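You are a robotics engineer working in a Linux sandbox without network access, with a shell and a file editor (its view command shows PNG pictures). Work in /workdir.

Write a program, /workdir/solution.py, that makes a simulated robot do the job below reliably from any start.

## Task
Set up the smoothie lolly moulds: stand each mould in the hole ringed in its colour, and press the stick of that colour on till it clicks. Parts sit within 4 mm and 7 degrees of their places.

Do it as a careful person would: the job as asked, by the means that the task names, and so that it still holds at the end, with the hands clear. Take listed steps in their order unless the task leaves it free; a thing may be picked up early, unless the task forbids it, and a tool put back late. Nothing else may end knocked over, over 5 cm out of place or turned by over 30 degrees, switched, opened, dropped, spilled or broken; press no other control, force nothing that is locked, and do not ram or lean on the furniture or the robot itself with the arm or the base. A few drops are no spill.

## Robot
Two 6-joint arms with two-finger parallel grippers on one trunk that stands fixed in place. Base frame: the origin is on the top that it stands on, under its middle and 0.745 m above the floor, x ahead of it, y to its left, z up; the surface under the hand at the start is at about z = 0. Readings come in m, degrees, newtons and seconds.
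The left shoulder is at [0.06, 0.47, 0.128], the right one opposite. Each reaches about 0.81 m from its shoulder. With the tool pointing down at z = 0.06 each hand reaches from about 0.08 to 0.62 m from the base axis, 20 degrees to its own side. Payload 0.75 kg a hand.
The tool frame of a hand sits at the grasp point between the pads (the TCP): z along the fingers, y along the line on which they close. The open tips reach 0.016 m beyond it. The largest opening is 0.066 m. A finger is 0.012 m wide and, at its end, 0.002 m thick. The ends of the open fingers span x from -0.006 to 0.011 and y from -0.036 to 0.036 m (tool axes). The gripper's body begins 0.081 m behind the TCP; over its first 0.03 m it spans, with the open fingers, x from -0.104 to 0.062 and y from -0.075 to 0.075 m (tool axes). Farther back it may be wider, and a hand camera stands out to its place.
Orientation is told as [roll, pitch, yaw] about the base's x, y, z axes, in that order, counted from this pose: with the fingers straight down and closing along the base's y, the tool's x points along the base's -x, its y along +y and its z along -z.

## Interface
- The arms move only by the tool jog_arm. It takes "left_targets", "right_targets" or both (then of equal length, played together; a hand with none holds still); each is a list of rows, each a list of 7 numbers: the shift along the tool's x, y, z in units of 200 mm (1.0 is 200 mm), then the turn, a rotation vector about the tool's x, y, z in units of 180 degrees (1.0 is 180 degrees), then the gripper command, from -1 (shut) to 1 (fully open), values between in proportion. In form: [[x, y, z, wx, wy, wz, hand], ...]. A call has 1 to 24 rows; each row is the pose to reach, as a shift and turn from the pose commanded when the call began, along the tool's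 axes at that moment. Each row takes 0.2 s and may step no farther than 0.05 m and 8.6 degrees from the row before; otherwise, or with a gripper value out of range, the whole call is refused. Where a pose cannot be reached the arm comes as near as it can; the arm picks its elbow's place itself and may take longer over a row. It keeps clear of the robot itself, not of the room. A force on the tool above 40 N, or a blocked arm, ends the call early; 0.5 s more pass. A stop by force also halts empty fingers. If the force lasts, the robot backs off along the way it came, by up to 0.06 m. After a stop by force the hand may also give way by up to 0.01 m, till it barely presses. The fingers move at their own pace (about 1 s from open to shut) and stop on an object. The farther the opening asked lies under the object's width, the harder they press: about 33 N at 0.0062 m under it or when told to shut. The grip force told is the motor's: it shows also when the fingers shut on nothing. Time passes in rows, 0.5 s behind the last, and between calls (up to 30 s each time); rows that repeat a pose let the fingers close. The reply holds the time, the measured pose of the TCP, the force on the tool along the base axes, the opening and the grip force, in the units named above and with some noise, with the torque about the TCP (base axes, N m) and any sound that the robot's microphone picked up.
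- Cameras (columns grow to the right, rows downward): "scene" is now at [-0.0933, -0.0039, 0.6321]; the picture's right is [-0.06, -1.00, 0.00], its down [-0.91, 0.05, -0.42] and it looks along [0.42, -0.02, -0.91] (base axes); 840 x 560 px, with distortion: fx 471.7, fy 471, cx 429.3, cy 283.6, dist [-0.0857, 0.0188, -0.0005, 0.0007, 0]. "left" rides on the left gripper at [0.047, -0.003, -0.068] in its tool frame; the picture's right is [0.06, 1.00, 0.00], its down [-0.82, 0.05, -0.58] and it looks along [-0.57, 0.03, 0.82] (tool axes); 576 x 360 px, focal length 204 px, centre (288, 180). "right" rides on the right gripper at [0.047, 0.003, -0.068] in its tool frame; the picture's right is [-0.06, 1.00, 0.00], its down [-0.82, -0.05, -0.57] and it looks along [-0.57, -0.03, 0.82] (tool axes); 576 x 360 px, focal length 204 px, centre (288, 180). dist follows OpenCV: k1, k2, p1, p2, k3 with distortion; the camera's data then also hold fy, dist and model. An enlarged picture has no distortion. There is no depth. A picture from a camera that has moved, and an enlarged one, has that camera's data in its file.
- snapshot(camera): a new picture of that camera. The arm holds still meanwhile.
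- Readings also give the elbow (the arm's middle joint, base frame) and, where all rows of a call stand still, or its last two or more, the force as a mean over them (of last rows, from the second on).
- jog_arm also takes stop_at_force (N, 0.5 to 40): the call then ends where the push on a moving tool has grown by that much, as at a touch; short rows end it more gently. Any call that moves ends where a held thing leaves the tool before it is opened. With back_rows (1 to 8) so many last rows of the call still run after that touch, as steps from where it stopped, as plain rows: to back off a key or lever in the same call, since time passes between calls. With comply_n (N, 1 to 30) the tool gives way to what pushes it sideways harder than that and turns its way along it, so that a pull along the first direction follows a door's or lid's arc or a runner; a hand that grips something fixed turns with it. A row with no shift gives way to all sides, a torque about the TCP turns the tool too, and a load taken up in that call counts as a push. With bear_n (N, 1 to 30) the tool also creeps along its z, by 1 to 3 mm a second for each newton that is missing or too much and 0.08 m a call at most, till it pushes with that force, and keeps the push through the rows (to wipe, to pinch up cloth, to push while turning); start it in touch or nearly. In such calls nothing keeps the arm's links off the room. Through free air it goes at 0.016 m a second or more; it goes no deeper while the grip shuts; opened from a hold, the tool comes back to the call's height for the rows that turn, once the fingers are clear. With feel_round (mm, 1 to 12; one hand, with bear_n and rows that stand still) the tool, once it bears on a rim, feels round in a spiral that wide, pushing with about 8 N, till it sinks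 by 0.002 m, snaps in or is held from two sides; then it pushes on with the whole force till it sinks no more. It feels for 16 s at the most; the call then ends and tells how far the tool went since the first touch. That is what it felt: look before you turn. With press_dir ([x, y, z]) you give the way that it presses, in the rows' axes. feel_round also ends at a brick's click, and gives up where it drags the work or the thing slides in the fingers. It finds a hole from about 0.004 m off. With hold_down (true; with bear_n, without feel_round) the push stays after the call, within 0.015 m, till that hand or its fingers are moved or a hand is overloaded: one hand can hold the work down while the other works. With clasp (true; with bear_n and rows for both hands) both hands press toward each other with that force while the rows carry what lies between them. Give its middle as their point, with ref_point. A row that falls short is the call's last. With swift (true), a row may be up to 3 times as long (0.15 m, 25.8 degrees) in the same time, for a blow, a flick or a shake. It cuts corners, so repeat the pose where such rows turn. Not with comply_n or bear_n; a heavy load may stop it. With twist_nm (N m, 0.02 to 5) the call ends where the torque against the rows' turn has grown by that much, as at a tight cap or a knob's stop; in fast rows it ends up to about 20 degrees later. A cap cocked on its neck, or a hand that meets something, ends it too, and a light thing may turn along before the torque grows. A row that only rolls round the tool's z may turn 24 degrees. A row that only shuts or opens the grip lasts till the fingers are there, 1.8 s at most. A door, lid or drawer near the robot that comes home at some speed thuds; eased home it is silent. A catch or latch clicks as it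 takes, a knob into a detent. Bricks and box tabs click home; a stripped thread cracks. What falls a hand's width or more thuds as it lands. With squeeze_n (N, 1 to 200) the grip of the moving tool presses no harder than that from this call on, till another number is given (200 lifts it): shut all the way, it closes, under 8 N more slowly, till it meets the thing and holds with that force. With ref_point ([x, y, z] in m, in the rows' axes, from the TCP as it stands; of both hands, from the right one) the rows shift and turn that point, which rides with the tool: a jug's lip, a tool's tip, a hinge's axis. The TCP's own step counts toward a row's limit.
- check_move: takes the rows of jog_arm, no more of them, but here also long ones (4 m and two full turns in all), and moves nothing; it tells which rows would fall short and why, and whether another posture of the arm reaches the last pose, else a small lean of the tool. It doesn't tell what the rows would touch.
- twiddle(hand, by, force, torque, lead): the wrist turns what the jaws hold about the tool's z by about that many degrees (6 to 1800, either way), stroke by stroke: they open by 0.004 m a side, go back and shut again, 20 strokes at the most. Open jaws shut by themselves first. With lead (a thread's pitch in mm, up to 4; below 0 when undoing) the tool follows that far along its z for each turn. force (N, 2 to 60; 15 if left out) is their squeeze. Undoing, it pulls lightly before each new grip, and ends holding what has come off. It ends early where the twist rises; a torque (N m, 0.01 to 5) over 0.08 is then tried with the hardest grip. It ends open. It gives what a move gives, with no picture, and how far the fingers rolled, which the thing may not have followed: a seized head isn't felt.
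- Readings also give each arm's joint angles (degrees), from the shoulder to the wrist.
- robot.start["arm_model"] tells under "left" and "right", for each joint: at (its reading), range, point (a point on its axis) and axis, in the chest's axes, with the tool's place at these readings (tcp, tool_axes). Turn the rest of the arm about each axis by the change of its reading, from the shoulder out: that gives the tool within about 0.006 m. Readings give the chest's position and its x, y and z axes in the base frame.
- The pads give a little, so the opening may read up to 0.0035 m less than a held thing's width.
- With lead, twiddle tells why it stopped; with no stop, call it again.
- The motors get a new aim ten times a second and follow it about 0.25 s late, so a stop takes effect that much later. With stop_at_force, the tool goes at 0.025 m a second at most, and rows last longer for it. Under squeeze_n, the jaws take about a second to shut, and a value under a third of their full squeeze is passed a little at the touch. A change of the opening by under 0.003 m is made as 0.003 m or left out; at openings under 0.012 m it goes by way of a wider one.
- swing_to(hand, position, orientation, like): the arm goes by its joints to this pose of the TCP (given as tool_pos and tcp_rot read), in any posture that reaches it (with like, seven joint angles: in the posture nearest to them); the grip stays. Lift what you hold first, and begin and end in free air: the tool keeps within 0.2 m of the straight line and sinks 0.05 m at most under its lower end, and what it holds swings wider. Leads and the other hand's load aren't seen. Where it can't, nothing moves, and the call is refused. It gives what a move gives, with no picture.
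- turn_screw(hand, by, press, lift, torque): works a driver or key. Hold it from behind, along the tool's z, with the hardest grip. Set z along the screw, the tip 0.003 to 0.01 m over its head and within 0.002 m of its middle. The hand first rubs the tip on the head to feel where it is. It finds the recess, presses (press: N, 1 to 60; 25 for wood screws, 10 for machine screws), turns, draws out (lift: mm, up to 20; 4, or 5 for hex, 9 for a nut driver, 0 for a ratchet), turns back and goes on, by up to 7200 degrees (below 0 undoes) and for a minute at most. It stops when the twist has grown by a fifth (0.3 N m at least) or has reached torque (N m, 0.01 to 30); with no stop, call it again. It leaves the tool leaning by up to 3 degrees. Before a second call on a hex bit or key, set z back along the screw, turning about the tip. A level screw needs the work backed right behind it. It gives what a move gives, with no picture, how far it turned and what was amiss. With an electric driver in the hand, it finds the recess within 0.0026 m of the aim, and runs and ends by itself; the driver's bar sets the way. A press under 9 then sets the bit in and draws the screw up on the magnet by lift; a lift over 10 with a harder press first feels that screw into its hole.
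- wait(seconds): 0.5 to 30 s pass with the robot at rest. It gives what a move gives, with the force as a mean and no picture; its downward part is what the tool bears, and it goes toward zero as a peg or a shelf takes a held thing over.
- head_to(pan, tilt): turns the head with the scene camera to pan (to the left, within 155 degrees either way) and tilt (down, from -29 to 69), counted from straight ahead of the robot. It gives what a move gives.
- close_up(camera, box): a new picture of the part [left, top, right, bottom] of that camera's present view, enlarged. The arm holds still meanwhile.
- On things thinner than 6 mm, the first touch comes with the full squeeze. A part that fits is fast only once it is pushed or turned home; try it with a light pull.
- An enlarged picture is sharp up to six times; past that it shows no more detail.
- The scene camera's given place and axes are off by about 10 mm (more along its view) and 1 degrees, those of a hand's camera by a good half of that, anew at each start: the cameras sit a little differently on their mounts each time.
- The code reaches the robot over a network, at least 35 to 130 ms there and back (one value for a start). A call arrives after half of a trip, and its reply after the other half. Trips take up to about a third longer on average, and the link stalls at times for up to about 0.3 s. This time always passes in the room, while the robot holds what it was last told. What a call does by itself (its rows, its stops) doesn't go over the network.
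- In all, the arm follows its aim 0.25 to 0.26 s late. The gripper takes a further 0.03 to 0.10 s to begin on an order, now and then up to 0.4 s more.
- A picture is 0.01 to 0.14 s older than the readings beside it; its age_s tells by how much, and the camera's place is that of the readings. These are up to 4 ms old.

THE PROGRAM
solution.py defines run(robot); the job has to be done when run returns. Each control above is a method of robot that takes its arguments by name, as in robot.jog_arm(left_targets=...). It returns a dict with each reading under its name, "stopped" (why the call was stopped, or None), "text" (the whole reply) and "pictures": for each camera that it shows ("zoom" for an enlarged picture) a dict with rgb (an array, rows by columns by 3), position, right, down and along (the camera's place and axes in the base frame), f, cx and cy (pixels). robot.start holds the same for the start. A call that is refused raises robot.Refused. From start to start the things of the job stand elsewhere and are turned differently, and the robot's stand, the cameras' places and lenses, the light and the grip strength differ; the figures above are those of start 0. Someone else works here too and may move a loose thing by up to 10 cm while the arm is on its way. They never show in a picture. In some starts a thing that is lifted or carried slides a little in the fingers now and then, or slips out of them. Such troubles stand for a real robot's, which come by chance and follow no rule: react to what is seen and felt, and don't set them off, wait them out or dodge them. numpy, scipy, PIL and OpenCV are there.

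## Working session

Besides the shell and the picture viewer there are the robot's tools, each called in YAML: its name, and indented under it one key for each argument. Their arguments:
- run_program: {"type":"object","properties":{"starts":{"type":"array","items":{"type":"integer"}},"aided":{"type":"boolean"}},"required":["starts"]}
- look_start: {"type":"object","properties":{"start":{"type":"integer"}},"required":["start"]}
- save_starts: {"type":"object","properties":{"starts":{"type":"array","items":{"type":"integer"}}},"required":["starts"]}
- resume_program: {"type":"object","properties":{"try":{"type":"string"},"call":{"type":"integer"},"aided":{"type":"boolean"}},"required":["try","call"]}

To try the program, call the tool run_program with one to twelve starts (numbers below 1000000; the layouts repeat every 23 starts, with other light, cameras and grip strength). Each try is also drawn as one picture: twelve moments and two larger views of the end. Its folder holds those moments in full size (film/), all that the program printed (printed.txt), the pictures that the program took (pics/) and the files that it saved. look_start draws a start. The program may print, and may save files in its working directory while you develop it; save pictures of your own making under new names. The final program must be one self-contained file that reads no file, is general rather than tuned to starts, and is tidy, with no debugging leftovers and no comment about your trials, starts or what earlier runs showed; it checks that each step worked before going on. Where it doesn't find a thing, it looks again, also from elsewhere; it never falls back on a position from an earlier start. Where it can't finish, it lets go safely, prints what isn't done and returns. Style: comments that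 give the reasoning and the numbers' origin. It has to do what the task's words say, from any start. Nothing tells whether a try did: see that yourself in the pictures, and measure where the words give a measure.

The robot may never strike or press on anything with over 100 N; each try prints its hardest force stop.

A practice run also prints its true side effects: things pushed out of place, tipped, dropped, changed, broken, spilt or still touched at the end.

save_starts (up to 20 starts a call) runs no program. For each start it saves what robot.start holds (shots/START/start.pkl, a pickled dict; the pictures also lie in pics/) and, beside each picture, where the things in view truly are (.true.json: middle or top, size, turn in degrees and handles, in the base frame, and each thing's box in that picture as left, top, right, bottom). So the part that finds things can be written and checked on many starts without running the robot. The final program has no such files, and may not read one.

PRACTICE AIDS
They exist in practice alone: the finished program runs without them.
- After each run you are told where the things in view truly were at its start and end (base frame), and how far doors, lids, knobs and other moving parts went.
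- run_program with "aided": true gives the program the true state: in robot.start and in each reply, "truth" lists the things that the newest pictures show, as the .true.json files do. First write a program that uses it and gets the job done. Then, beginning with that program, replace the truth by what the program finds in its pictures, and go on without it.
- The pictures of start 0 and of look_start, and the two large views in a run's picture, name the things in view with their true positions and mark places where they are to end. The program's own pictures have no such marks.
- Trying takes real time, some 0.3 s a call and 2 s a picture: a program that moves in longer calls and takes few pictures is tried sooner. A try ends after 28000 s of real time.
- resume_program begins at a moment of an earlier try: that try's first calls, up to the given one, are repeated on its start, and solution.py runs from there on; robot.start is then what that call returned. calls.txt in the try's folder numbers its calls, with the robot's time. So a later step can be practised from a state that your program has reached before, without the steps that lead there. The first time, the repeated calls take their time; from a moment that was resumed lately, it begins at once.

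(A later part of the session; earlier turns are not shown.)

```bash
cd /workdir; cat src/i_job.py; cat dev/hooks.py dev/build.py dev/t_plan.py dev/t_lay.py dev/load.py
```

```text
# --------------------------------------------------------------------------
# The job.
# --------------------------------------------------------------------------

class Job:
    def __init__(self, robot):
        self.link = Link(robot)
        arms = [Arm(self.link, side) for side in ("left", "right")]
        self.scene = Scene(self.link, arms)
        self.handlers = [Handler(arm, self.scene) for arm in arms]
        self.head = robot.start["head pan, tilt"]
        self.carries = collections.Counter()
        self.searches = 0

    def in_place(self, mould):
        """A little within the task's 4 mm and 7 degrees, measured at the mouth, where a lean shows most."""
        if mould.pose is None:
            return False
        return np.linalg.norm((mould.pose - seat(self.scene, mould).pose)[:3, 3]) < 0.004 and tilt_of(mould.pose) < 6

    def to_do(self):
        """Moulds before sticks and the back row first, as on the leaflet; in a row, the far end first.

        So a hand that has to lean never reaches over what it has already set down.
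        """
        scene = self.scene
        for parts in ([mould for mould in scene.moulds.values() if not self.in_place(mould)],
                      [stick for stick in scene.sticks.values() if self.in_place(scene.moulds[stick.colour])]):
            parts = [part for part in parts if part.pose is not None and self.carries[part] < 8]
            side = np.sign(sum(part.pose[1, 3] - scene.stand.pose[1, 3] for part in parts))
            yield from sorted(parts, key=lambda part: (COLOURS.index(part.colour) // 3, side * seat(scene, part).pose[1, 3]))

    def plan(self, part):
        """The grasp and the goal: the part's seat, or else a spot from which that is easier with a new grasp."""
        goal, now = seat(self.scene, part), part.pose
        options = sorted((grasp for grasp in grasps(self.handlers, part) if grasp.check() < math.inf),
                         key=lambda grasp: grasp.cost)
        if not options or not goal.is_free(self.scene):
            return None, None
        best = goal.best_carry(options) + (goal,)
        between = frame(None, (now[:3, 3] + goal.pose[:3, 3]) / 2)
        # A second carry has its own risks, counted as 3. The longer the search, the less it asks for.
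        for count, spot in enumerate(sorted(spare_goals(self.scene, part), key=lambda spot: spot.distance(between))):
            if best[0] < max(8, options[0].cost + 6) + count / 100:
                break
            first, grasp = spot.best_carry(options[:12], best[0] - 3)
            if grasp:
                part.pose = spot.pose
                second = goal.best_carry(grasps(self.handlers, part), best[0] - 3 - first)[0]
                part.pose = now
                best = min(best, (first + 3 + second, grasp, spot), key=lambda entry: entry[0])
        return best[1:]

    def carry_next(self):
        """Takes the job one part further; False if there is nothing more that can be done."""
        for part in self.to_do():
            grasp, goal = self.plan(part)
            if grasp:
                break
        else:
            return False
        handler = grasp.planner
        self.make_room_for(handler)
        dbg("carry", part, handler.arm.side, grasp.cost, grasp.pose, goal.pose)
        self.carries[part] += 1
        try:
            handler.take(part, grasp)
            handler.put(goal)
        except Setback:
            part.failures[grasp.name] += 1
            raise
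        return True

    def clear_hands(self):
        for handler in self.handlers:
            for way in (handler.set_aside, handler.lay_down):
                handler.back_off()
                if handler.arm.held:
                    try:
                        way()
                    except Setback as setback:
                        dbg("SETBACK", setback)
                        print(setback)
        for handler in self.handlers:
            handler.park()

    def calibrate(self):
        """Both arms, while the rings are still free. It holds only if the stand has stayed where it was."""
        for handler in self.handlers:
            if not handler.arm.calibrated:
                handler.calibrate()
                handler.park()
                if self.scene.track_stand(Camera(self.scene.head_picture)) > 0.002:
                    raise Setback("the stand has been moved")
                handler.arm.calibrated = True

    def look_round(self, find):
        """Turns the head to each side and ahead till the search succeeds, and then back."""
        pan, tilt = self.head
        for left, up in ((35, 5), (-35, 5), (0, 20), (80, 0), (-80, 0)):
            self.link.call("head_to", pan=pan + left, tilt=tilt - up)
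            if find(Camera(self.scene.head_picture)):
                break
        self.link.call("head_to", pan=pan, tilt=tilt)

    def search(self):
        """A part that has not been found may be in any move's way, so it is sought before the work goes on."""
        self.searches += 1
        self.look_round(self.scene.locate_missing)
        for handler in self.handlers:
            handler.search()
            handler.park()

    def make_room_for(self, handler):
        for other in self.handlers:
            if other is not handler:
                other.park()

    def work(self):
        """Each round begins with free hands and a fresh look, so the last one checks the finished work."""
        for _ in range(20):
            try:
                self.clear_hands()
                if self.scene.stand is None and not self.scene.level_on_stand(Camera(self.scene.head_picture)):
                    self.look_round(self.scene.level_on_stand)
                    if self.scene.stand is None:
                        return
                self.scene.survey()
                self.calibrate()
                if self.scene.missing() and self.searches < 3:
                    self.search()
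                if not self.carry_next():
                    return
                while self.carry_next():
                    pass
            except (Setback, ValueError) as setback:  # a fit to a picture that shows nothing ends in the latter
                dbg("SETBACK", setback)
                print(setback)
        self.clear_hands()

    def not_done(self):
        moulds = [mould for mould in self.scene.moulds.values() if not self.in_place(mould)]
        return [str(part) for part in moulds + list(self.scene.sticks.values())]


def run(robot):
    job = Job(robot)
    try:
        job.work()
    except (Setback, ValueError) as setback:
        print(setback)
    left = job.not_done()
    print("Not done: " + ", ".join(left) if left else "All six moulds stand in their holes, with their sticks clicked on.")


# ======================= development hooks =======================
import pickle, traceback, time, os
_LOG = []; STATE = dict(n=0, truth={}, job=None, pic=0, quiet=False)
np.set_printoptions(suppress=True, linewidth=200, precision=1)
def desc4(p):
    lean = angle_between(p[:3, 2], -UP) * (1 if p[2, 0] <= 0 else -1)
    return f"{np.round(p[:3,3]*1000,1)} h{heading_of(p,1)-90:.0f}/l{lean:.1f}"
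def _fmt(a, prev):
    if isinstance(a, Fit):
        s = f"q{a.quality:.2f} n{a.count}"
        if getattr(prev, "pose", 0) is None: s += f" tilt{tilt_of(a.pose):.1f}"
        if getattr(prev, "pose", None) is not None: s += f" d{np.round((a.pose-prev.pose)[:3,3]*1000,1)} tilt{tilt_of(a.pose):.1f}"
        if hasattr(prev, "kind"):
            t = STATE["truth"].get(f"{prev.colour} lolly {prev.kind.replace('lolly','stick')}"); j = STATE["job"]; st = STATE["truth"].get("lolly stand")
            if t and st:
                c = apply(a.pose, [0, 0, -.043 if prev.kind == "mould" else -.008]); sp = j.scene.stand.pose
                c = yawed(-heading_of(sp)) @ (c - sp[:3, 3]) + np.r_[st["centre"][:2], .062]
                s += f" TRUE-err{np.round((c-t['centre'])*1000,1)} t{t['tilt']}"
        return s
    if hasattr(a, "kind"): return f"{a.colour}-{a.kind}"
    if isinstance(a, Stand): return "stand"
    if isinstance(a, np.ndarray) and a.shape == (4, 4): return desc4(a)
    if isinstance(a, str) and "clock" in a:
        return " | ".join(l for l in a.split("\n") if not any(k in l for k in ("_tool_pos", "_tcp_rot", "joint", "elbow", "chest", "head pan", "_torque", "truth", "_width", "finger_force")))
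    if isinstance(a, float): return f"{a:.4g}"
    return str(a)
_fit0 = fit
def fit(views, thing, prior, spread, others=(), start=None, reach=0.006):
    f = _fit0(views, thing, prior, spread, others, start, reach); f.args = (views[-1], thing, prior, spread, others); return f
def _plain(o): return dict({k: v for k, v in o.__dict__.items() if k not in ("members", "failures")}, cls=type(o).__name__)
def _case(tag, f):
    v, thing, prior, spread, others = f.args; thing = getattr(thing, "part", thing); j = STATE["job"]; st = STATE["truth"].get("lolly stand")
    t = STATE["truth"].get(f"{thing.colour} lolly {thing.kind.replace('lolly','stick')}") if hasattr(thing, "kind") else None
    with open("cases.pkl", "ab") as out:
        pickle.dump(dict(tag=tag, n=v.n, pose=v.pose, blinds=v.blinds, gap=v.gap, thing=_plain(thing), prior=prior, spread=spread, others=[_plain(o) for o in others],
                         found=f.pose, truth=t, st=st, stand=j.scene.stand.pose), out)
_view0 = View.__init__
def _view1(self, p): _view0(self, p); self.n = STATE["n"]
View.__init__ = _view1
def dbg(*args):
    if STATE.get("out"):
        for a in args:
            if isinstance(a, Fit) and args[0] not in ("sight", "stand", "guess"): _case(args[0], a)
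    if args[0] == "SETBACK" and STATE.get("out"):
        STATE.setdefault("sb", []).append(str(args[1]))
        if STATE["sb"].count(str(args[1])) >= 4 or len(STATE["sb"]) > 12: raise RuntimeError("dev stop: " + str(args[1]))
    line = f"[{STATE['n']} p{STATE['pic']}] " + " ".join(_fmt(a, args[i - 1] if i else None) for i, a in enumerate(args))
    if STATE.get("out"): STATE["out"].write(line + "\n"); STATE["out"].flush()
    elif not STATE["quiet"]: print(line)
class _Spy:
    def __init__(s, robot):
        s.robot, s.start, s.Refused = robot, robot.start, robot.Refused; s.note("start", None, robot.start)
    def note(s, name, k, r):
        for t in r.get("truth") or []:
            if isinstance(t, dict):
                o = STATE["truth"].get(t["name"]); STATE["truth"][t["name"]] = t; j = STATE["job"]
                held = [f"{h.arm.held.colour} lolly" for h in j.handlers if h.arm.held] if j and hasattr(j, "handlers") else []
                if o and "centre" in t and "towel" not in t["name"] and not any(t["name"].startswith(h) for h in held) and (np.linalg.norm(np.subtract(o["centre"], t["centre"])) > 0.005 or abs(o.get("tilt", 0) - t.get("tilt", 0)) > 4):
                    dbg("MOVED", t["name"], name, o["centre"], o.get("tilt"), o.get("yaw"), "->", t["centre"], t.get("tilt"), t.get("yaw"))
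        if STATE.get("out"):
            c = dict(r); c["pictures"] = {n: dict(p, rgb=cv2.imencode(".png", p["rgb"], [cv2.IMWRITE_PNG_COMPRESSION, 1])[1]) for n, p in r.get("pictures", {}).items()}
            with open("log.pkl", "ab") as f: pickle.dump((name, k, c), f)
    def __getattr__(s, name):
        def call(**k):
            STATE["n"] += 1
            try: r = getattr(s.robot, name)(**k)
            except s.Refused as e:
                s.note(name, k, dict(refused=str(e))); raise
            STATE["pic"] += bool(r.get("pictures")); s.note(name, k, r)
            if r.get("stopped") or r.get("heard", "snap") not in ("snap", None): dbg("EVENT", name, r.get("stopped"), r.get("heard"))
            return r
        return call
_init = Job.__init__
def _new_init(self, robot): STATE["job"] = self; _init(self, robot)
Job.__init__ = _new_init
_run = run
def run(robot):
    STATE["out"] = open("dbg.txt", "w"); t = time.process_time()
    try: _run(_Spy(robot))
    except Exception: dbg(traceback.format_exc()); print(traceback.format_exc()[-400:])
    dbg("END cpu", time.process_time() - t, "clock", STATE["job"].link.reading["clock"])
import io, base64, zlib
class _P(pickle.Pickler):
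    def persistent_id(s, o):
        if isinstance(o, type) and globals().get(o.__name__) is o and o.__module__ == __name__: return "cls:" + o.__name__
        if isinstance(o, _Spy): return "robot"
        if isinstance(o, np.ndarray) and o.size > 100000: return "big"
_carry = Job.carry_next
def _carry_saving(self):
    if STATE.get("out"):
        with open(f"state{STATE['n']}.pkl", "wb") as f:
            r = self.link.reading; self.link.reading = dict(r, pictures={}); _P(f).dump(self); self.link.reading = r
    return _carry(self)
Job.carry_next = _carry_saving
def _resumed(robot, blob):
    class U(pickle.Unpickler):
        def persistent_load(s, i): return robot if i == "robot" else None if i == "big" else globals()[i[4:]]
    job = STATE["job"] = U(io.BytesIO(zlib.decompress(base64.b64decode(blob)))).load(); job.link.reading = robot.start
    return job
import glob,sys,re
s=''.join(open(f).read() for f in sorted(glob.glob('/workdir/src/*.py')))
if 'final' in sys.argv: s=re.sub(r'(?m)^ *dbg\(.*\n','',s)
else: s+=open('/workdir/dev/hooks.py').read()+''.join(open(f).read() for f in sys.argv[1:])
compile(s,'solution.py','exec'); open('/workdir/solution.py','w').write(s); print(len(s.split('\n')),'lines')
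from load import *
HO={'green':(.034,.068),'blue':(.034,0),'purple':(.034,-.068),'red':(-.034,.068),'orange':(-.034,0),'yellow':(-.034,-.068)}
HEAD={2:83,4:90,7:90,8:96,10:178,12:81,13:101,15:90,16:{'green':182,'orange':88},18:{'purple':-8,'orange':91},22:{'green':92,'blue':186}}
class R:
    class Refused(Exception): pass
    n=0
    def check_move(s,**k): R.n+=1; return dict(text='ok')
def setup(s):
    r=R(); r.start=pickle.load(open(f'shots/{s}/start.pkl','rb')); T={t['name']:t for t in json.load(open(f'shots/{s}/pics/000_scene.true.json'))['things']}
    j=Job(r); sc=j.scene; c=T['lolly stand']['centre']
    sc.stand=Stand(frame(None,c[:2]+[.062]),{k:np.r_[h,0] for k,h in HO.items()}); sc.board=board_at(frame(None,T['grey drying board']['centre'][:2]+[0]))
    L=T.get('lolly leaflet',dict(centre=[c[0]+.28,c[1],0],yaw=-90)); Y=yawed(L['yaw']+90)
    sc.leaflet=leaflet_at(frame(Y@turn([0,np.radians(29.2),0]),np.r_[L['centre'][:2],0]-Y[:,0]*.095))
    for k in COLOURS:
        t=T[f'{k} lolly stick']; sc.sticks[k].pose=frame(yawed((t['yaw']+45)%90-45),np.array(t['centre'])+[0,0,.008])
        t=T[f'{k} lolly mould']; Rr=np.eye(3)
        if t['tilt']>10:
            b=np.array(t['centre'])-sc.board.pose[:3,3]; h=t['yaw']+90
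            out=np.array([0,1,0]) if abs(b[1])>.31 else np.array([np.sign(b[0]),0,0])
            if yawed(h)[:,0]@out<0: h+=180
            if s==18 and k=="purple": h=-26
            Rr=yawed(h)@turn([0,np.radians(84.5),0])
        sc.moulds[k].pose=frame(Rr,np.array(t['centre'])+Rr[:,2]*.043)
    sc.find_rack(); return j
def desc(p):
    z=p[:3,2]; x=p[:3,0]; lean=angle_between(z,-UP)*(1 if x[2]<=0 else -1); return f'h{heading_of(p,1)-90:.0f}/l{lean:.0f}'
if __name__=='__main__':
  for s in map(int,sys.argv[1:]):
    j=setup(s); t0=time.time(); msg=f'{s} st{j.scene.stand.pose[:2,3]} views {[len(p.view_poses(7)) for p in j.handlers]}:'
    for it in range(20):
        todo=list(j.to_do())
        if not todo: break
        for p in todo:
            g,goal=j.plan(p)
            if g: break
            msg+=f' NO-{p.colour}-{p.kind}'
        else: break
        hold=inverse(g.pose)@p.pose; c,pl=goal.release(g.planner,g.width,hold)
        if g.cost+c>4 or goal.into is None or tilt_of(p.pose)>40: msg+=f' {p.colour[0]}{p.kind[0]}:{g.planner.arm.side[0]} {g.cost:.1f}+{c:.1f} w{g.width*1000:.0f} {desc(g.pose)}>{desc(pl)}'+(f' RELAY{goal.pose[:3,3]}' if goal.into is None else '')+';'
        p.pose=pl@hold
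        if p.kind=='stick' and goal.into: j.scene.join(goal.into,p)
    print(msg,'LEFT' if list(j.to_do()) else 'ok',f'{time.time()-t0:.0f}s',R.n); R.n=0
import json,glob,numpy as np,cv2,math
im=np.full((900,1500,3),255,np.uint8)
def P(x,y,o): return (int(o+330-y*900),int(620-x*900))
seen={}
for d in sorted(glob.glob('/workdir/shots/*')):
    n=int(d.split('/')[-1])
    if n%23 in seen: continue
    t=json.load(open(glob.glob(d+'/pics/*scene.true.json')[0])); t=t if isinstance(t,list) else t[[k for k in t if isinstance(t[k],list)][0]]
    T={x['name']:x for x in t}
    if sum('mould' in k for k in T)<6 or 'lolly stand' not in T: continue
    seen[n%23]=T
col=dict(red=(0,0,220),orange=(0,140,255),yellow=(0,210,230),green=(0,160,0),blue=(220,100,0),purple=(160,0,160))
for k,T in seen.items():
    s=T['lolly stand']['centre']
    for c in col:
        m=T[c+' lolly mould']; x,y,z=m['centre']
        for o,(dx,dy) in ((180,(0,0)),(920,(0.226-s[0],0.02-s[1]))):
            if m['tilt']>45:
                a=math.radians(m['yaw']); cv2.circle(im,P(x+dx,y+dy,o),9,col[c],2)
            else: cv2.circle(im,P(x+dx,y+dy,o),6,col[c],-1)
for o in (180,920):
    cv2.circle(im,P(.06,.47,o),int(.115*900),(0,0,0),1); cv2.circle(im,P(0,0,o),int(.06*900),(0,0,0),1)
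    for x in np.arange(0,.6,.1): cv2.line(im,P(x,.55,o),P(x,-.25,o),(220,220,220),1); cv2.putText(im,f'{x:.1f}',P(x,.56,o),0,.4,(0,0,0))
    for y in np.arange(-.2,.6,.1): cv2.line(im,P(0,y,o),P(.55,y,o),(220,220,220),1); cv2.putText(im,f'{y:.1f}',P(.56,y,o),0,.4,(0,0,0))
cv2.rectangle(im,P(.246-.13,.02-.31,920),P(.246+.13,.33,920),(100,100,100),1); cv2.rectangle(im,P(.226-.07,.02-.106,920),P(.226+.07,.126,920),(100,100,100),1)
cv2.imwrite('/tmp/show.png',im[80:720]); print(len(seen))
for k,T in sorted(seen.items()): print(k,T['lolly stand']['centre'][:2],[(c[0],m['centre'][:2],m['yaw']) for c in col for m in [T[c+' lolly mould']] if m['tilt']>45])
import glob,pickle,json,sys,time
def _load(g,upto='z'):
    for f in sorted(glob.glob('/workdir/src/*.py')):
        if f.split('/')[-1][0]<=upto: exec(compile(open(f).read(),f,'exec'),g)
_load(globals())
np.set_printoptions(suppress=True,linewidth=170,precision=2)
def rpose(r,h): return frame(Rotation.from_euler('xyz',r[h+'_tcp_rot'],degrees=True).as_matrix()@np.diag([-1.,1,-1]),r[h+'_tool_pos'])
def draw(view,items,scale=1,others=()):
    im=cv2.resize(np.clip(view.rgb,0,255).astype(np.uint8)[:,:,::-1],None,fx=scale,fy=scale,interpolation=cv2.INTER_CUBIC).copy()
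    for thing,pose in items:
        for e in visible_edges(view,thing,pose,[o for o in others if o is not thing]):
            px=view.project(e.points); off,_,w=find_edge(view,e,px,2)
            for p,o,ww in zip(px,off,w):
                c=(255,255,255) if ww>0.2 and abs(o)<1.2 else (0,0,0) if e.tint!='dark' else (0,0,255)
                cv2.circle(im,tuple(np.rint(((p+.5)*scale-.5)*8).astype(int).tolist()),6,c,-1,cv2.LINE_AA,3)
    for b in view.blinds: cv2.polylines(im,[np.clip((b+.5)*scale,-1e5,1e5).astype(np.int32)],True,(255,255,0),1)
    return im
exec(compile(open('/workdir/dev/hooks.py').read(),'hooks','exec'),globals())
def rundir(run):
    a=str(run).split('_'); return glob.glob(f'/workdir/runs/{int(a[0]):03d}_start'+(a[1] if a[1:] else '*'))[0]
def read_log(run):
    f=open(rundir(run)+'/log.pkl','rb'); L=[]
    while True:
        try: L.append(pickle.load(f))
        except EOFError: return L
def unpack(r):
    r=dict(r); r['pictures']={n:dict(p,rgb=cv2.imdecode(p['rgb'],1)) for n,p in r.get('pictures',{}).items()}; return r
class Done(BaseException): pass
class Replay:
    class Refused(Exception): pass
    def __init__(s,run,upto=1e9): s.L=read_log(run); s.i=0; s.start=unpack(s.L[0][2]); s.upto=upto
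    def __getattr__(s,name):
        def call(**k):
            pic=('snapshot','close_up')
            if s.i+1>=len(s.L) or s.i+1>s.upto: raise Done()
            if s.L[s.i+1][0]!=name:
                if name in pic:
                    while s.i+1<len(s.L) and s.L[s.i+1][0] not in pic:
                        s.i+=1
                        if 'left_tool_pos' in s.L[s.i][2]: STATE['job'].link.reading=unpack(s.L[s.i][2])
                    if s.i+1>=len(s.L) or s.L[s.i+1][0]!=name: print('DIVERGED',s.i,name); raise Done()
                else:
                    STATE['n']=s.i
                    return dict(text='ok') if name=='check_move' else dict(STATE['job'].link.reading,pictures={},stopped=None)
            s.i+=1; STATE['n']=s.i; n,kk,r=s.L[s.i]
            if 'refused' in r: raise s.Refused(r['refused'])
            return unpack(r)
        return call
def replay(run,upto=1e9,quiet=True):
    STATE.update(n=0,pic=0,quiet=quiet)
    try: _run(_Spy(Replay(run,upto)))
    except Done: pass
    return STATE['job']
def state(run,n):
    """The job as saved at call n, with a robot that permits everything."""
    class R:
        class Refused(Exception): pass
        def check_move(s,**k): return dict(text='ok')
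    class U(pickle.Unpickler):
        def persistent_load(s,i): return R() if i=='robot' else None if i=='big' else globals()[i[4:]]
        def find_class(s,m,n): return globals()[n] if n in globals() and not m.startswith(('numpy','collections')) else super().find_class(m,n)
    j=STATE['job']=U(open(rundir(run)+f'/state{n}.pkl','rb')).load(); return j
```

```bash
cd /workdir; cat src/f_scene.py
```

```text
# --------------------------------------------------------------------------
# Where everything is, from the camera on the head.
# --------------------------------------------------------------------------

def heading_of(pose, axis=0):
    return math.degrees(math.atan2(pose[1, axis], pose[0, axis]))


def tilt_of(pose):
    return angle_between(pose[:3, 2], UP)


def stand_guesses(view, count=6):
    """Rough poses of the stand, the best first: where a plan of the table shows rings on the grid of the holes."""
    cell, yaws = 0.003, range(-90, 90, 3)
    plan = np.stack(np.meshgrid(np.arange(0.0, 0.6, cell), np.arange(-0.45, 0.45, cell), STAND_TOP, indexing="ij"), -1)[:, :, 0]
    pixels, shown = view.project(plan), view.shows(plan)
    radius = np.hypot(*np.mgrid[-11:12, -11:12]) * cell
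    band, outside, inside = (radius > 0.019) & (radius < 0.0245), (radius > 0.028) & (radius < 0.033), radius < 0.014
    kernel = band / band.sum() - outside / outside.sum() - inside / inside.sum()
    rings = np.max([cv2.filter2D(view.sample(colour, pixels) * shown, -1, kernel) for colour in COLOURS], axis=0)
    # Six pale rings are to count for more than three bright ones, and glare may hide one.
    rings = np.maximum(np.sqrt(rings.clip(0)), 0.15 * cv2.filter2D(view.sample("glare", pixels) * shown, -1, band / band.sum()))
    rings = cv2.dilate(rings, np.ones((3, 3)))
    totals = np.array([sum(np.roll(rings, -step[:2], (0, 1)) for step in np.rint(HOLES @ yawed(yaw).T / cell).astype(int))
                       for yaw in yaws])
    for _ in range(count):
        best, row, column = np.unravel_index(totals.argmax(), totals.shape)
        yield frame(yawed(yaws[best]), plan[row, column])
        totals[:, np.linalg.norm(plan - plan[row, column], axis=2) < 0.03] = 0


def patches_of(view, colour, count=14):
    """The middles of the part-sized patches that have more of a colour than their surroundings."""
    strength = view.map(colour)
    blobs = cv2.GaussianBlur(strength, (0, 0), 8) - cv2.GaussianBlur(strength, (0, 0), 20)
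    rows, columns = np.nonzero((blobs >= cv2.dilate(blobs, np.ones((21, 21)))) & (blobs > 0.03))
    return np.c_[columns, rows][np.argsort(-blobs[rows, columns])[:count]]


def levelling(stand_pose, camera):
    """The least move of the camera that makes the stand level at its true height."""
    tip = frame(None, camera) @ frame(swing(stand_pose[:3, 2], UP)) @ frame(None, -camera)
    ray = (tip @ stand_pose)[:3, 3] - camera
    return frame(None, ray * (STAND_TOP - (tip @ stand_pose)[2, 3]) / ray[2]) @ tip


class Camera:
    """A camera that stands still for a while: its whole view, and enlarged pictures of parts of it."""

    def __init__(self, take):
        self.take, self.whole = take, take(None)

    def around(self, point, radius=0.09):
        whole = self.whole
        size = np.array([whole.width, whole.height])
        half = radius * whole.focal[0] / np.linalg.norm(point - whole.pose[:3, 3]) * size / size[1]
        half = np.minimum(half, size / 2 - 1)
        middle = np.clip(whole.project(point), half + 1, size - half - 1)
        return self.take(np.r_[middle - half, middle + half])


class Scene:
    """The things' poses, in a base frame that is levelled on the stand."""

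    def __init__(self, link, arms):
        self.link = link
        self.correction = np.eye(4)  # from the scene camera's told pose to its true one
        self.stand = self.board = self.leaflet = self.rack = None
        self.sockets = []  # where sticks hung in the rack
        self.moulds = {colour: Mould(colour) for colour in COLOURS}
        self.sticks = {colour: Stick(colour) for colour in COLOURS}
        # The head's mast leans back from its foot at the origin; each arm stands on a plate and a turret.
        self.robot_parts = [Post(frame(turn([0, -0.15, 0])), 0.04, 0.7), Post(np.eye(4), 0.06, 0.07)]
        self.feet = [arm.shoulder * [1, 1, 0] for arm in arms]
        for foot in self.feet:
            self.robot_parts += [Post(frame(None, foot), 0.115, 0.025), Post(frame(None, foot), 0.075, 0.16)]

    def parts(self):
        return [part for part in [*self.moulds.values(), *self.sticks.values()] if part.pose is not None]

    def solids(self, but=()):
        things = [self.stand, self.board, self.leaflet, self.rack] + self.parts()
        return [thing for thing in things if thing is not None and thing not in but]

    def screens(self, thing):
        """What can hide a thing. The board never does, and the leaflet's face is flat."""
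        return self.solids((thing, self.board))

    def missing(self):
        return [part for part in [*self.sticks.values(), *self.moulds.values()] if part.pose is None]

    def join(self, mould, stick):
        """From the click on, the two are one thing."""
        del self.sticks[stick.colour]
        self.moulds[mould.colour] = Lolly(mould, stick)
        return self.moulds[mould.colour]

    def head_picture(self, box):
        view = self.link.picture("scene", box)
        view.pose = view.told @ self.correction
        return view

    def level_on_stand(self, camera):
        """Finds the stand. Its rings give the camera's true tilt and height, which its mount leaves in doubt."""
        tries = []
        for guess in stand_guesses(camera.whole):
            stand, view = Stand(guess), camera.around(guess[:3, 3], 0.10)
            stand.read_colours(view, guess)
            start = slide_onto(view, stand, guess, (), 0.012)[0]
            tries.append((fit([view], stand, guess, (3, 5, 0.02, 0.03), start=start, reach=0.008), stand, view))
            dbg("guess", guess, tries[-1][0])
            if tries[-1][0].good(0.85, 200):
                break
        # A guess that is off by one hole still fits four rings of the six.
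        found, stand, view = max(tries, key=lambda entry: entry[0].count * entry[0].quality)
        if not found.good(0.5, 200):
            return False
        move = levelling(found.pose, view.pose[:3, 3])
        self.correction = inverse(view.told) @ move @ view.pose
        camera.whole.pose = camera.whole.told @ self.correction
        stand.pose = move @ found.pose
        self.stand = stand
        self.find_sheets(camera.whole)
        return True

    def track_stand(self, camera):
        """Finds the stand again and tells how far it has been moved. What stands in it has gone along."""
        stand, was = self.stand, self.stand.pose
        group = [stand] + [part for part in self.parts() if self.over(stand, part.pose[:3, 3])]
        places = [inverse(was) @ thing.pose for thing in group]

        def move_to(pose):
            for thing, place in zip(group, places):
                thing.pose = squared(pose @ place)

        def guesses():
            yield was
            view = camera.whole
            move_to(was)
            look = Outline(was, [edge for thing in group for edge in visible_edges(view, thing, thing.pose, self.screens(thing))])
            steps = np.linspace(-0.1, 0.1, 5)
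            slid = [slide_onto(view, look, was @ frame(yawed(yaw), (x, y, 0)), (), 0.028)
                    for x in steps for y in steps for yaw in range(-30, 31, 6)]
            for pose, _ in sorted(slid, key=lambda entry: -entry[1])[:3]:
                yield self.dropped_to(view, pose, STAND_TOP)

        for guess in guesses():
            move_to(guess)
            view = camera.around(guess[:3, 3], 0.11)
            for reach in (0.006, 0.003):
                found = fit([view], stand, stand.pose, (0.01, 3, 0.005, 0.00001), self.screens(stand), reach=reach)
                move_to(found.pose)
            dbg("stand", found, (stand.pose - was)[:3, 3] * 1000)
            if found.good(0.5, 80):
                return np.abs(apply(stand.pose, stand.bounds) - apply(was, stand.bounds)).max()
        move_to(was)
        raise Setback("the stand was not found again")

    def find_sheets(self, view):
        """The board that the stand is on, and the leaflet that leans back behind it."""
        under = frame(self.stand.pose[:3, :3], self.stand.pose[:3, 3] * [1, 1, 0])
        lean = turn([0, math.radians(LEAFLET_LEAN), 0])
        searches = (("board", board_at, [frame(None, (x, y, 0)) for x in (-0.03, 0.03) for y in (-0.12, -0.06, 0, 0.06, 0.12)]),
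                    ("leaflet", leaflet_at, [frame(lean, (x, y, 0)) for x in (0.18, 0.22) for y in np.arange(-0.2, 0.21, 0.04)]))
        for name, make, offsets in searches:
            sheet, hiding = make(None), self.solids((self.board, self.leaflet))
            slid = sorted((slide_onto(view, sheet, under @ offset, hiding, 0.028) for offset in offsets), key=lambda s: -s[1])
            fits = [fit([view], sheet, self.dropped_to(view, pose, 0.0), (0.2, 4, 0.02, 0.0005), hiding, reach=0.02)
                    for pose, _ in slid[:3]]
            best = max(fits, key=lambda found: found.count)
            if best.good(0.3, 40):
                setattr(self, name, make(best.pose))
            elif getattr(self, name) is None:
                # Unseen, it is taken to fill all the room that was searched for it.
                sheet = make(under @ offsets[0] @ frame(None, (0, -offsets[0][1, 3], 0)))
                sheet.bounds[:, 1] += offsets[0][1, 3], offsets[-1][1, 3]
                setattr(self, name, sheet)

    @staticmethod
    def dropped_to(view, pose, height):
        """The pose moved along its line of sight to that height."""
        camera = view.pose[:3, 3]
        return frame(pose[:3, :3], camera + (pose[:3, 3] - camera) * (height - camera[2]) / (pose[2, 3] - camera[2]))

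    def over(self, block, point, margin=0.0):
        """Whether a point is above a level block's top, grown by the margin."""
        local = apply(inverse(block.pose), point)[:2]
        return (local > block.bounds[0, :2] - margin).all() and (local < block.bounds[1, :2] + margin).all()

    def can_rest(self, part, pose, ground, doubt=0.0):
        """Whether there is something at that height to bear the part, if its place is known to the doubt."""
        point = apply(pose, part.middle)
        upright = tilt_of(pose) < 30
        if upright and part.kind == "stick":
            if ground == RACK_TOP:
                return self.over(self.board, point, doubt) and not self.over(self.stand, point, 0.01 - doubt)
            return ground > RACK_TOP and self.over(self.stand, point, doubt)
        if ground == 0.0:
            return not self.over(self.board, point, -doubt) and room(point[None], [self.leaflet])[0] > 0.005 - doubt
        if ground == BOARD_TOP:
            blocks = [block for block in (self.rack, self.stand) if block is not None]
            return self.over(self.board, point, doubt) and not any(self.over(b, point, -doubt) for b in blocks)
        if ground == STAND_FLOOR:
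            return upright and self.over(self.stand, point, doubt)
        block = {STAND_TOP: self.stand, RACK_TOP: self.rack}.get(ground)
        return block is not None and self.over(block, point, doubt)

    def free_ground(self, part, size):
        """Points on the board or the table with that much level room round them, where either arm may work."""
        others = self.solids((part, self.board)) + self.robot_parts
        for x, y in itertools.product(np.arange(-0.21, 0.151, 0.03), np.arange(-0.28, 0.561, 0.04)):
            point = apply(self.stand.pose, [x, y, -0.03])
            on_board = self.over(self.board, point, -size)
            if (room(point[None], others, 0.1)[0] > size + 0.025 and (on_board or not self.over(self.board, point, size))
                    and min(np.linalg.norm(point - foot) for foot in self.feet) > 0.26):
                yield np.r_[point[:2], on_board * BOARD_TOP]

    def explain(self, view, part, pixel, seeds=()):
        """The best (merit, fit, ground) of a part, resting in any way, to the patch of its colour at that pixel."""
        grounds = (0.0, BOARD_TOP, STAND_FLOOR, STAND_TOP, RACK_TOP, STAND_FLOOR + MOULD_LENGTH - PLUG_DEPTH / 2)
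        screens, fits = self.screens(part), []

        def attempt(pose, ground):
            lean = 4 if ground == STAND_FLOOR else 1  # a hole leaves room for that
            found = fit([view], part, pose, (lean, 20, 0.008, 0.001), screens, reach=0.008)
            sunk = room(apply(found.pose, np.vstack(part.pieces[:2])), self.parts()).min() < -0.008
            if found.good(0.2, 10) and self.can_rest(part, found.pose, ground, 0.001) and not sunk:
                fits.append((self.merit(view, part, found.pose) * found.quality ** 3, found, ground))
                fits.sort(key=lambda entry: -entry[0])

        for _, found, ground in seeds:
            attempt(found.pose, ground)
        for (tilt, height), ground in itertools.product(part.rests, grounds):
            guesses = []
            for heading in range(0, 360, 24) if tilt else (heading_of(self.stand.pose),):
                rot = yawed(heading) @ turn([0, math.radians(tilt), 0])
                anchor = rot @ part.middle * (0.8 if tilt else 0.3)
                pose = frame(rot, view.point_at(pixel, ground + height + anchor[2]) - anchor)
                if not self.can_rest(part, pose, ground, 0.02):
                    break
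                slid, contrast = slide_onto(view, part, pose, screens, 0.035 if tilt else 0.025)
                guesses.append((contrast, self.dropped_to(view, slid, pose[2, 3])))
            for contrast, pose in sorted(guesses, key=lambda guess: -guess[0])[:2]:
                if contrast > 0.05:
                    attempt(pose, ground)
        # Of a part that lies, the long sides fit as well if it is slid along them or turned end for end.
        for merit, found, ground in fits[:2]:
            if merit > 0 and tilt_of(found.pose) > 45 and not fits[0][1].good(0.8):
                middle = frame(None, apply(found.pose, part.bounds.mean(axis=0)))
                along = unit(found.pose[:3, 2] * [1, 1, 0])
                for flip, shift in itertools.product((0, 180), (0, -0.012, 0.012, -0.024, 0.024)):
                    attempt(shifted(middle @ frame(yawed(flip)) @ inverse(middle) @ found.pose, along * shift), ground)
        return [entry for entry in fits if entry[0] > 0 and entry[1].good(0.35, 14)][:1]

    def merit(self, view, part, pose):
        """The length of outline that a pose shows, weighed by how much of the part's colour lies within."""
        edges = visible_edges(view, part, pose, self.screens(part))
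        pixels = np.vstack([view.project(edge.points) for edge in edges] or [np.zeros((1, 2))])
        inward = np.vstack([pixels + (pixels.mean(axis=0) - pixels) * share for share in (0.25, 0.5, 0.75)])
        return len(pixels) / view.scale(pose) * (view.sample(part.colour, inward).mean() - 0.3)

    def lodged(self, part, pose, doubt):
        """Whether a part at that pose touches something and sinks into nothing, give or take the doubt."""
        gaps = [min(room(points, self.solids((part,))).min(), points[:, 2].min())
                for points in (apply(pose, piece) for piece in part.pieces)]
        return min(gaps) < doubt and min(gaps[:2]) > -doubt  # a blade may be in a hole or under the rack

    def tumbled(self, view, part, pixel):
        """Like explain, for a part that has fallen and leans at any angle. Its apparent size tells its height."""
        screens, guesses, fits = self.screens(part), [], []
        for tilt, height in itertools.product(np.linspace(0, math.pi, 9), (0.035, 0.065, 0.1, 0.13)):
            for heading in np.linspace(0, 360, int(1 + 15 * math.sin(tilt)), endpoint=False):
                rot = yawed(heading) @ turn([0, tilt, 0])
                pose, contrast = slide_onto(view, part, frame(rot, view.point_at(pixel, height) - rot @ part.middle), screens, 0.03)
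                if contrast > 0.1 and self.lodged(part, pose, 0.025):
                    guesses.append((contrast * self.merit(view, part, pose), pose))
        for _, guess in sorted(guesses, key=lambda entry: -entry[0])[:10]:
            for spin in (0, 90) if part.kind == "stick" else (0,):
                found = fit([view], part, guess @ frame(yawed(spin)), (20, 20, 0.02, 0.02), screens, reach=0.008)
                found = fit([view], part, found.pose, (20, 20, 0.01, 0.01), screens, reach=0.005)
                if found.good(0.6, 60) and self.lodged(part, found.pose, 0.007):
                    fits.append((self.merit(view, part, found.pose) * found.quality ** 3, found))
        return sorted(fits, key=lambda entry: -entry[0])[:1]

    def locate(self, camera, part):
        """Finds a part anew: the whole picture suggests places, and enlarged pictures decide."""
        whole = camera.whole
        patches = patches_of(whole, part.colour)
        places = sorted((entry for pixel in patches for entry in self.explain(whole, part, pixel)), key=lambda entry: -entry[0])

        def closer_looks():
            for rough in places[:3]:
                middle = apply(rough[1].pose, part.middle * 0.5)
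                view = camera.around(middle)
                yield from self.explain(view, part, view.project(middle), [rough])
            points = [whole.point_at(pixel, 0.06) for pixel in patches] if self.rack is not None else []
            for point in [point for point in points if room(point[None], [self.leaflet])[0] > 0][:5]:
                view = camera.around(point)
                # With its added freedom it has to fit clearly better than a plain way of resting.
                yield from ((0.85 * merit, found) for merit, found in self.tumbled(view, part, view.project(point)))

        best = (0.003, None)  # a part in plain view has a merit of 0.01 to 0.05
        for entry in closer_looks():
            best = max(best, entry, key=lambda entry: entry[0])
            if best[1] and best[1].good(0.8, 60):
                break
        dbg("locate", part, best[1], best[0], len(places))
        if best[1] and best[1].good(0.55, 40):
            part.pose = best[1].pose

    def locate_missing(self, camera):
        """Whether all parts are known now. A second pass helps one that is half hidden by a later find."""
        for _ in range(2):
            for part in self.missing():
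                if part.kind != "stick":
                    self.find_rack()
                self.locate(camera, part)
        self.find_rack()
        return not self.missing()

    def find_rack(self):
        """The rack reaches a little beyond the sticks that hang in it."""
        points = [stick.pose[:3, 3] for stick in self.sticks.values()
                  if stick.pose is not None and tilt_of(stick.pose) < 20 and not self.over(self.stand, stick.pose[:3, 3])]
        if self.rack is None and len(points) >= 4:
            self.sockets, local = points, apply(inverse(self.board.pose), np.array(points))
            self.rack = Block(self.board.pose, np.r_[local.min(axis=0)[:2] - RACK_MARGIN, 0],
                              np.r_[local.max(axis=0)[:2] + RACK_MARGIN, RACK_TOP])

    def confirm(self, camera, part):
        """Forgets a part's pose if it is seen not to be there, or if it is hidden and a hand has missed it there."""
        view, screens = camera.around(part.pose[:3, 3]), self.screens(part)
        found = fit([view], part, part.pose, (2.0, 5.0, 0.003, 0.001), screens, reach=0.004)
        if not found.good(0.7):
            leaning = fit([view], part, part.pose, (6.0, 5.0, 0.008, 0.001), screens, reach=0.009)
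            found = max(found, leaning, key=lambda result: result.quality)
        dbg("confirm", part, found)
        if found.good(0.55, 30):
            # One picture from so far says little about height, so that is kept.
            part.pose = self.dropped_to(view, found.pose, part.pose[2, 3])
        elif found.sought >= 40 or part.doubted:
            part.pose = None

    def survey(self):
        """With the hands out of the way: finds what is not known yet or no longer where it was."""
        camera = Camera(self.head_picture)
        self.track_stand(camera)
        last = {part: part.pose for part in self.parts()}
        for part in last:
            self.confirm(camera, part)
        if self.rack is not None:
            # A stick that has fallen onto a part hides it, so sticks are sought before a part is given up.
            for stick in self.sticks.values():
                if stick.pose is None:
                    self.locate(camera, stick)
            for part in self.missing():
                if part in last:
                    part.pose = last[part]
                    self.confirm(camera, part)
        self.locate_missing(camera)
```

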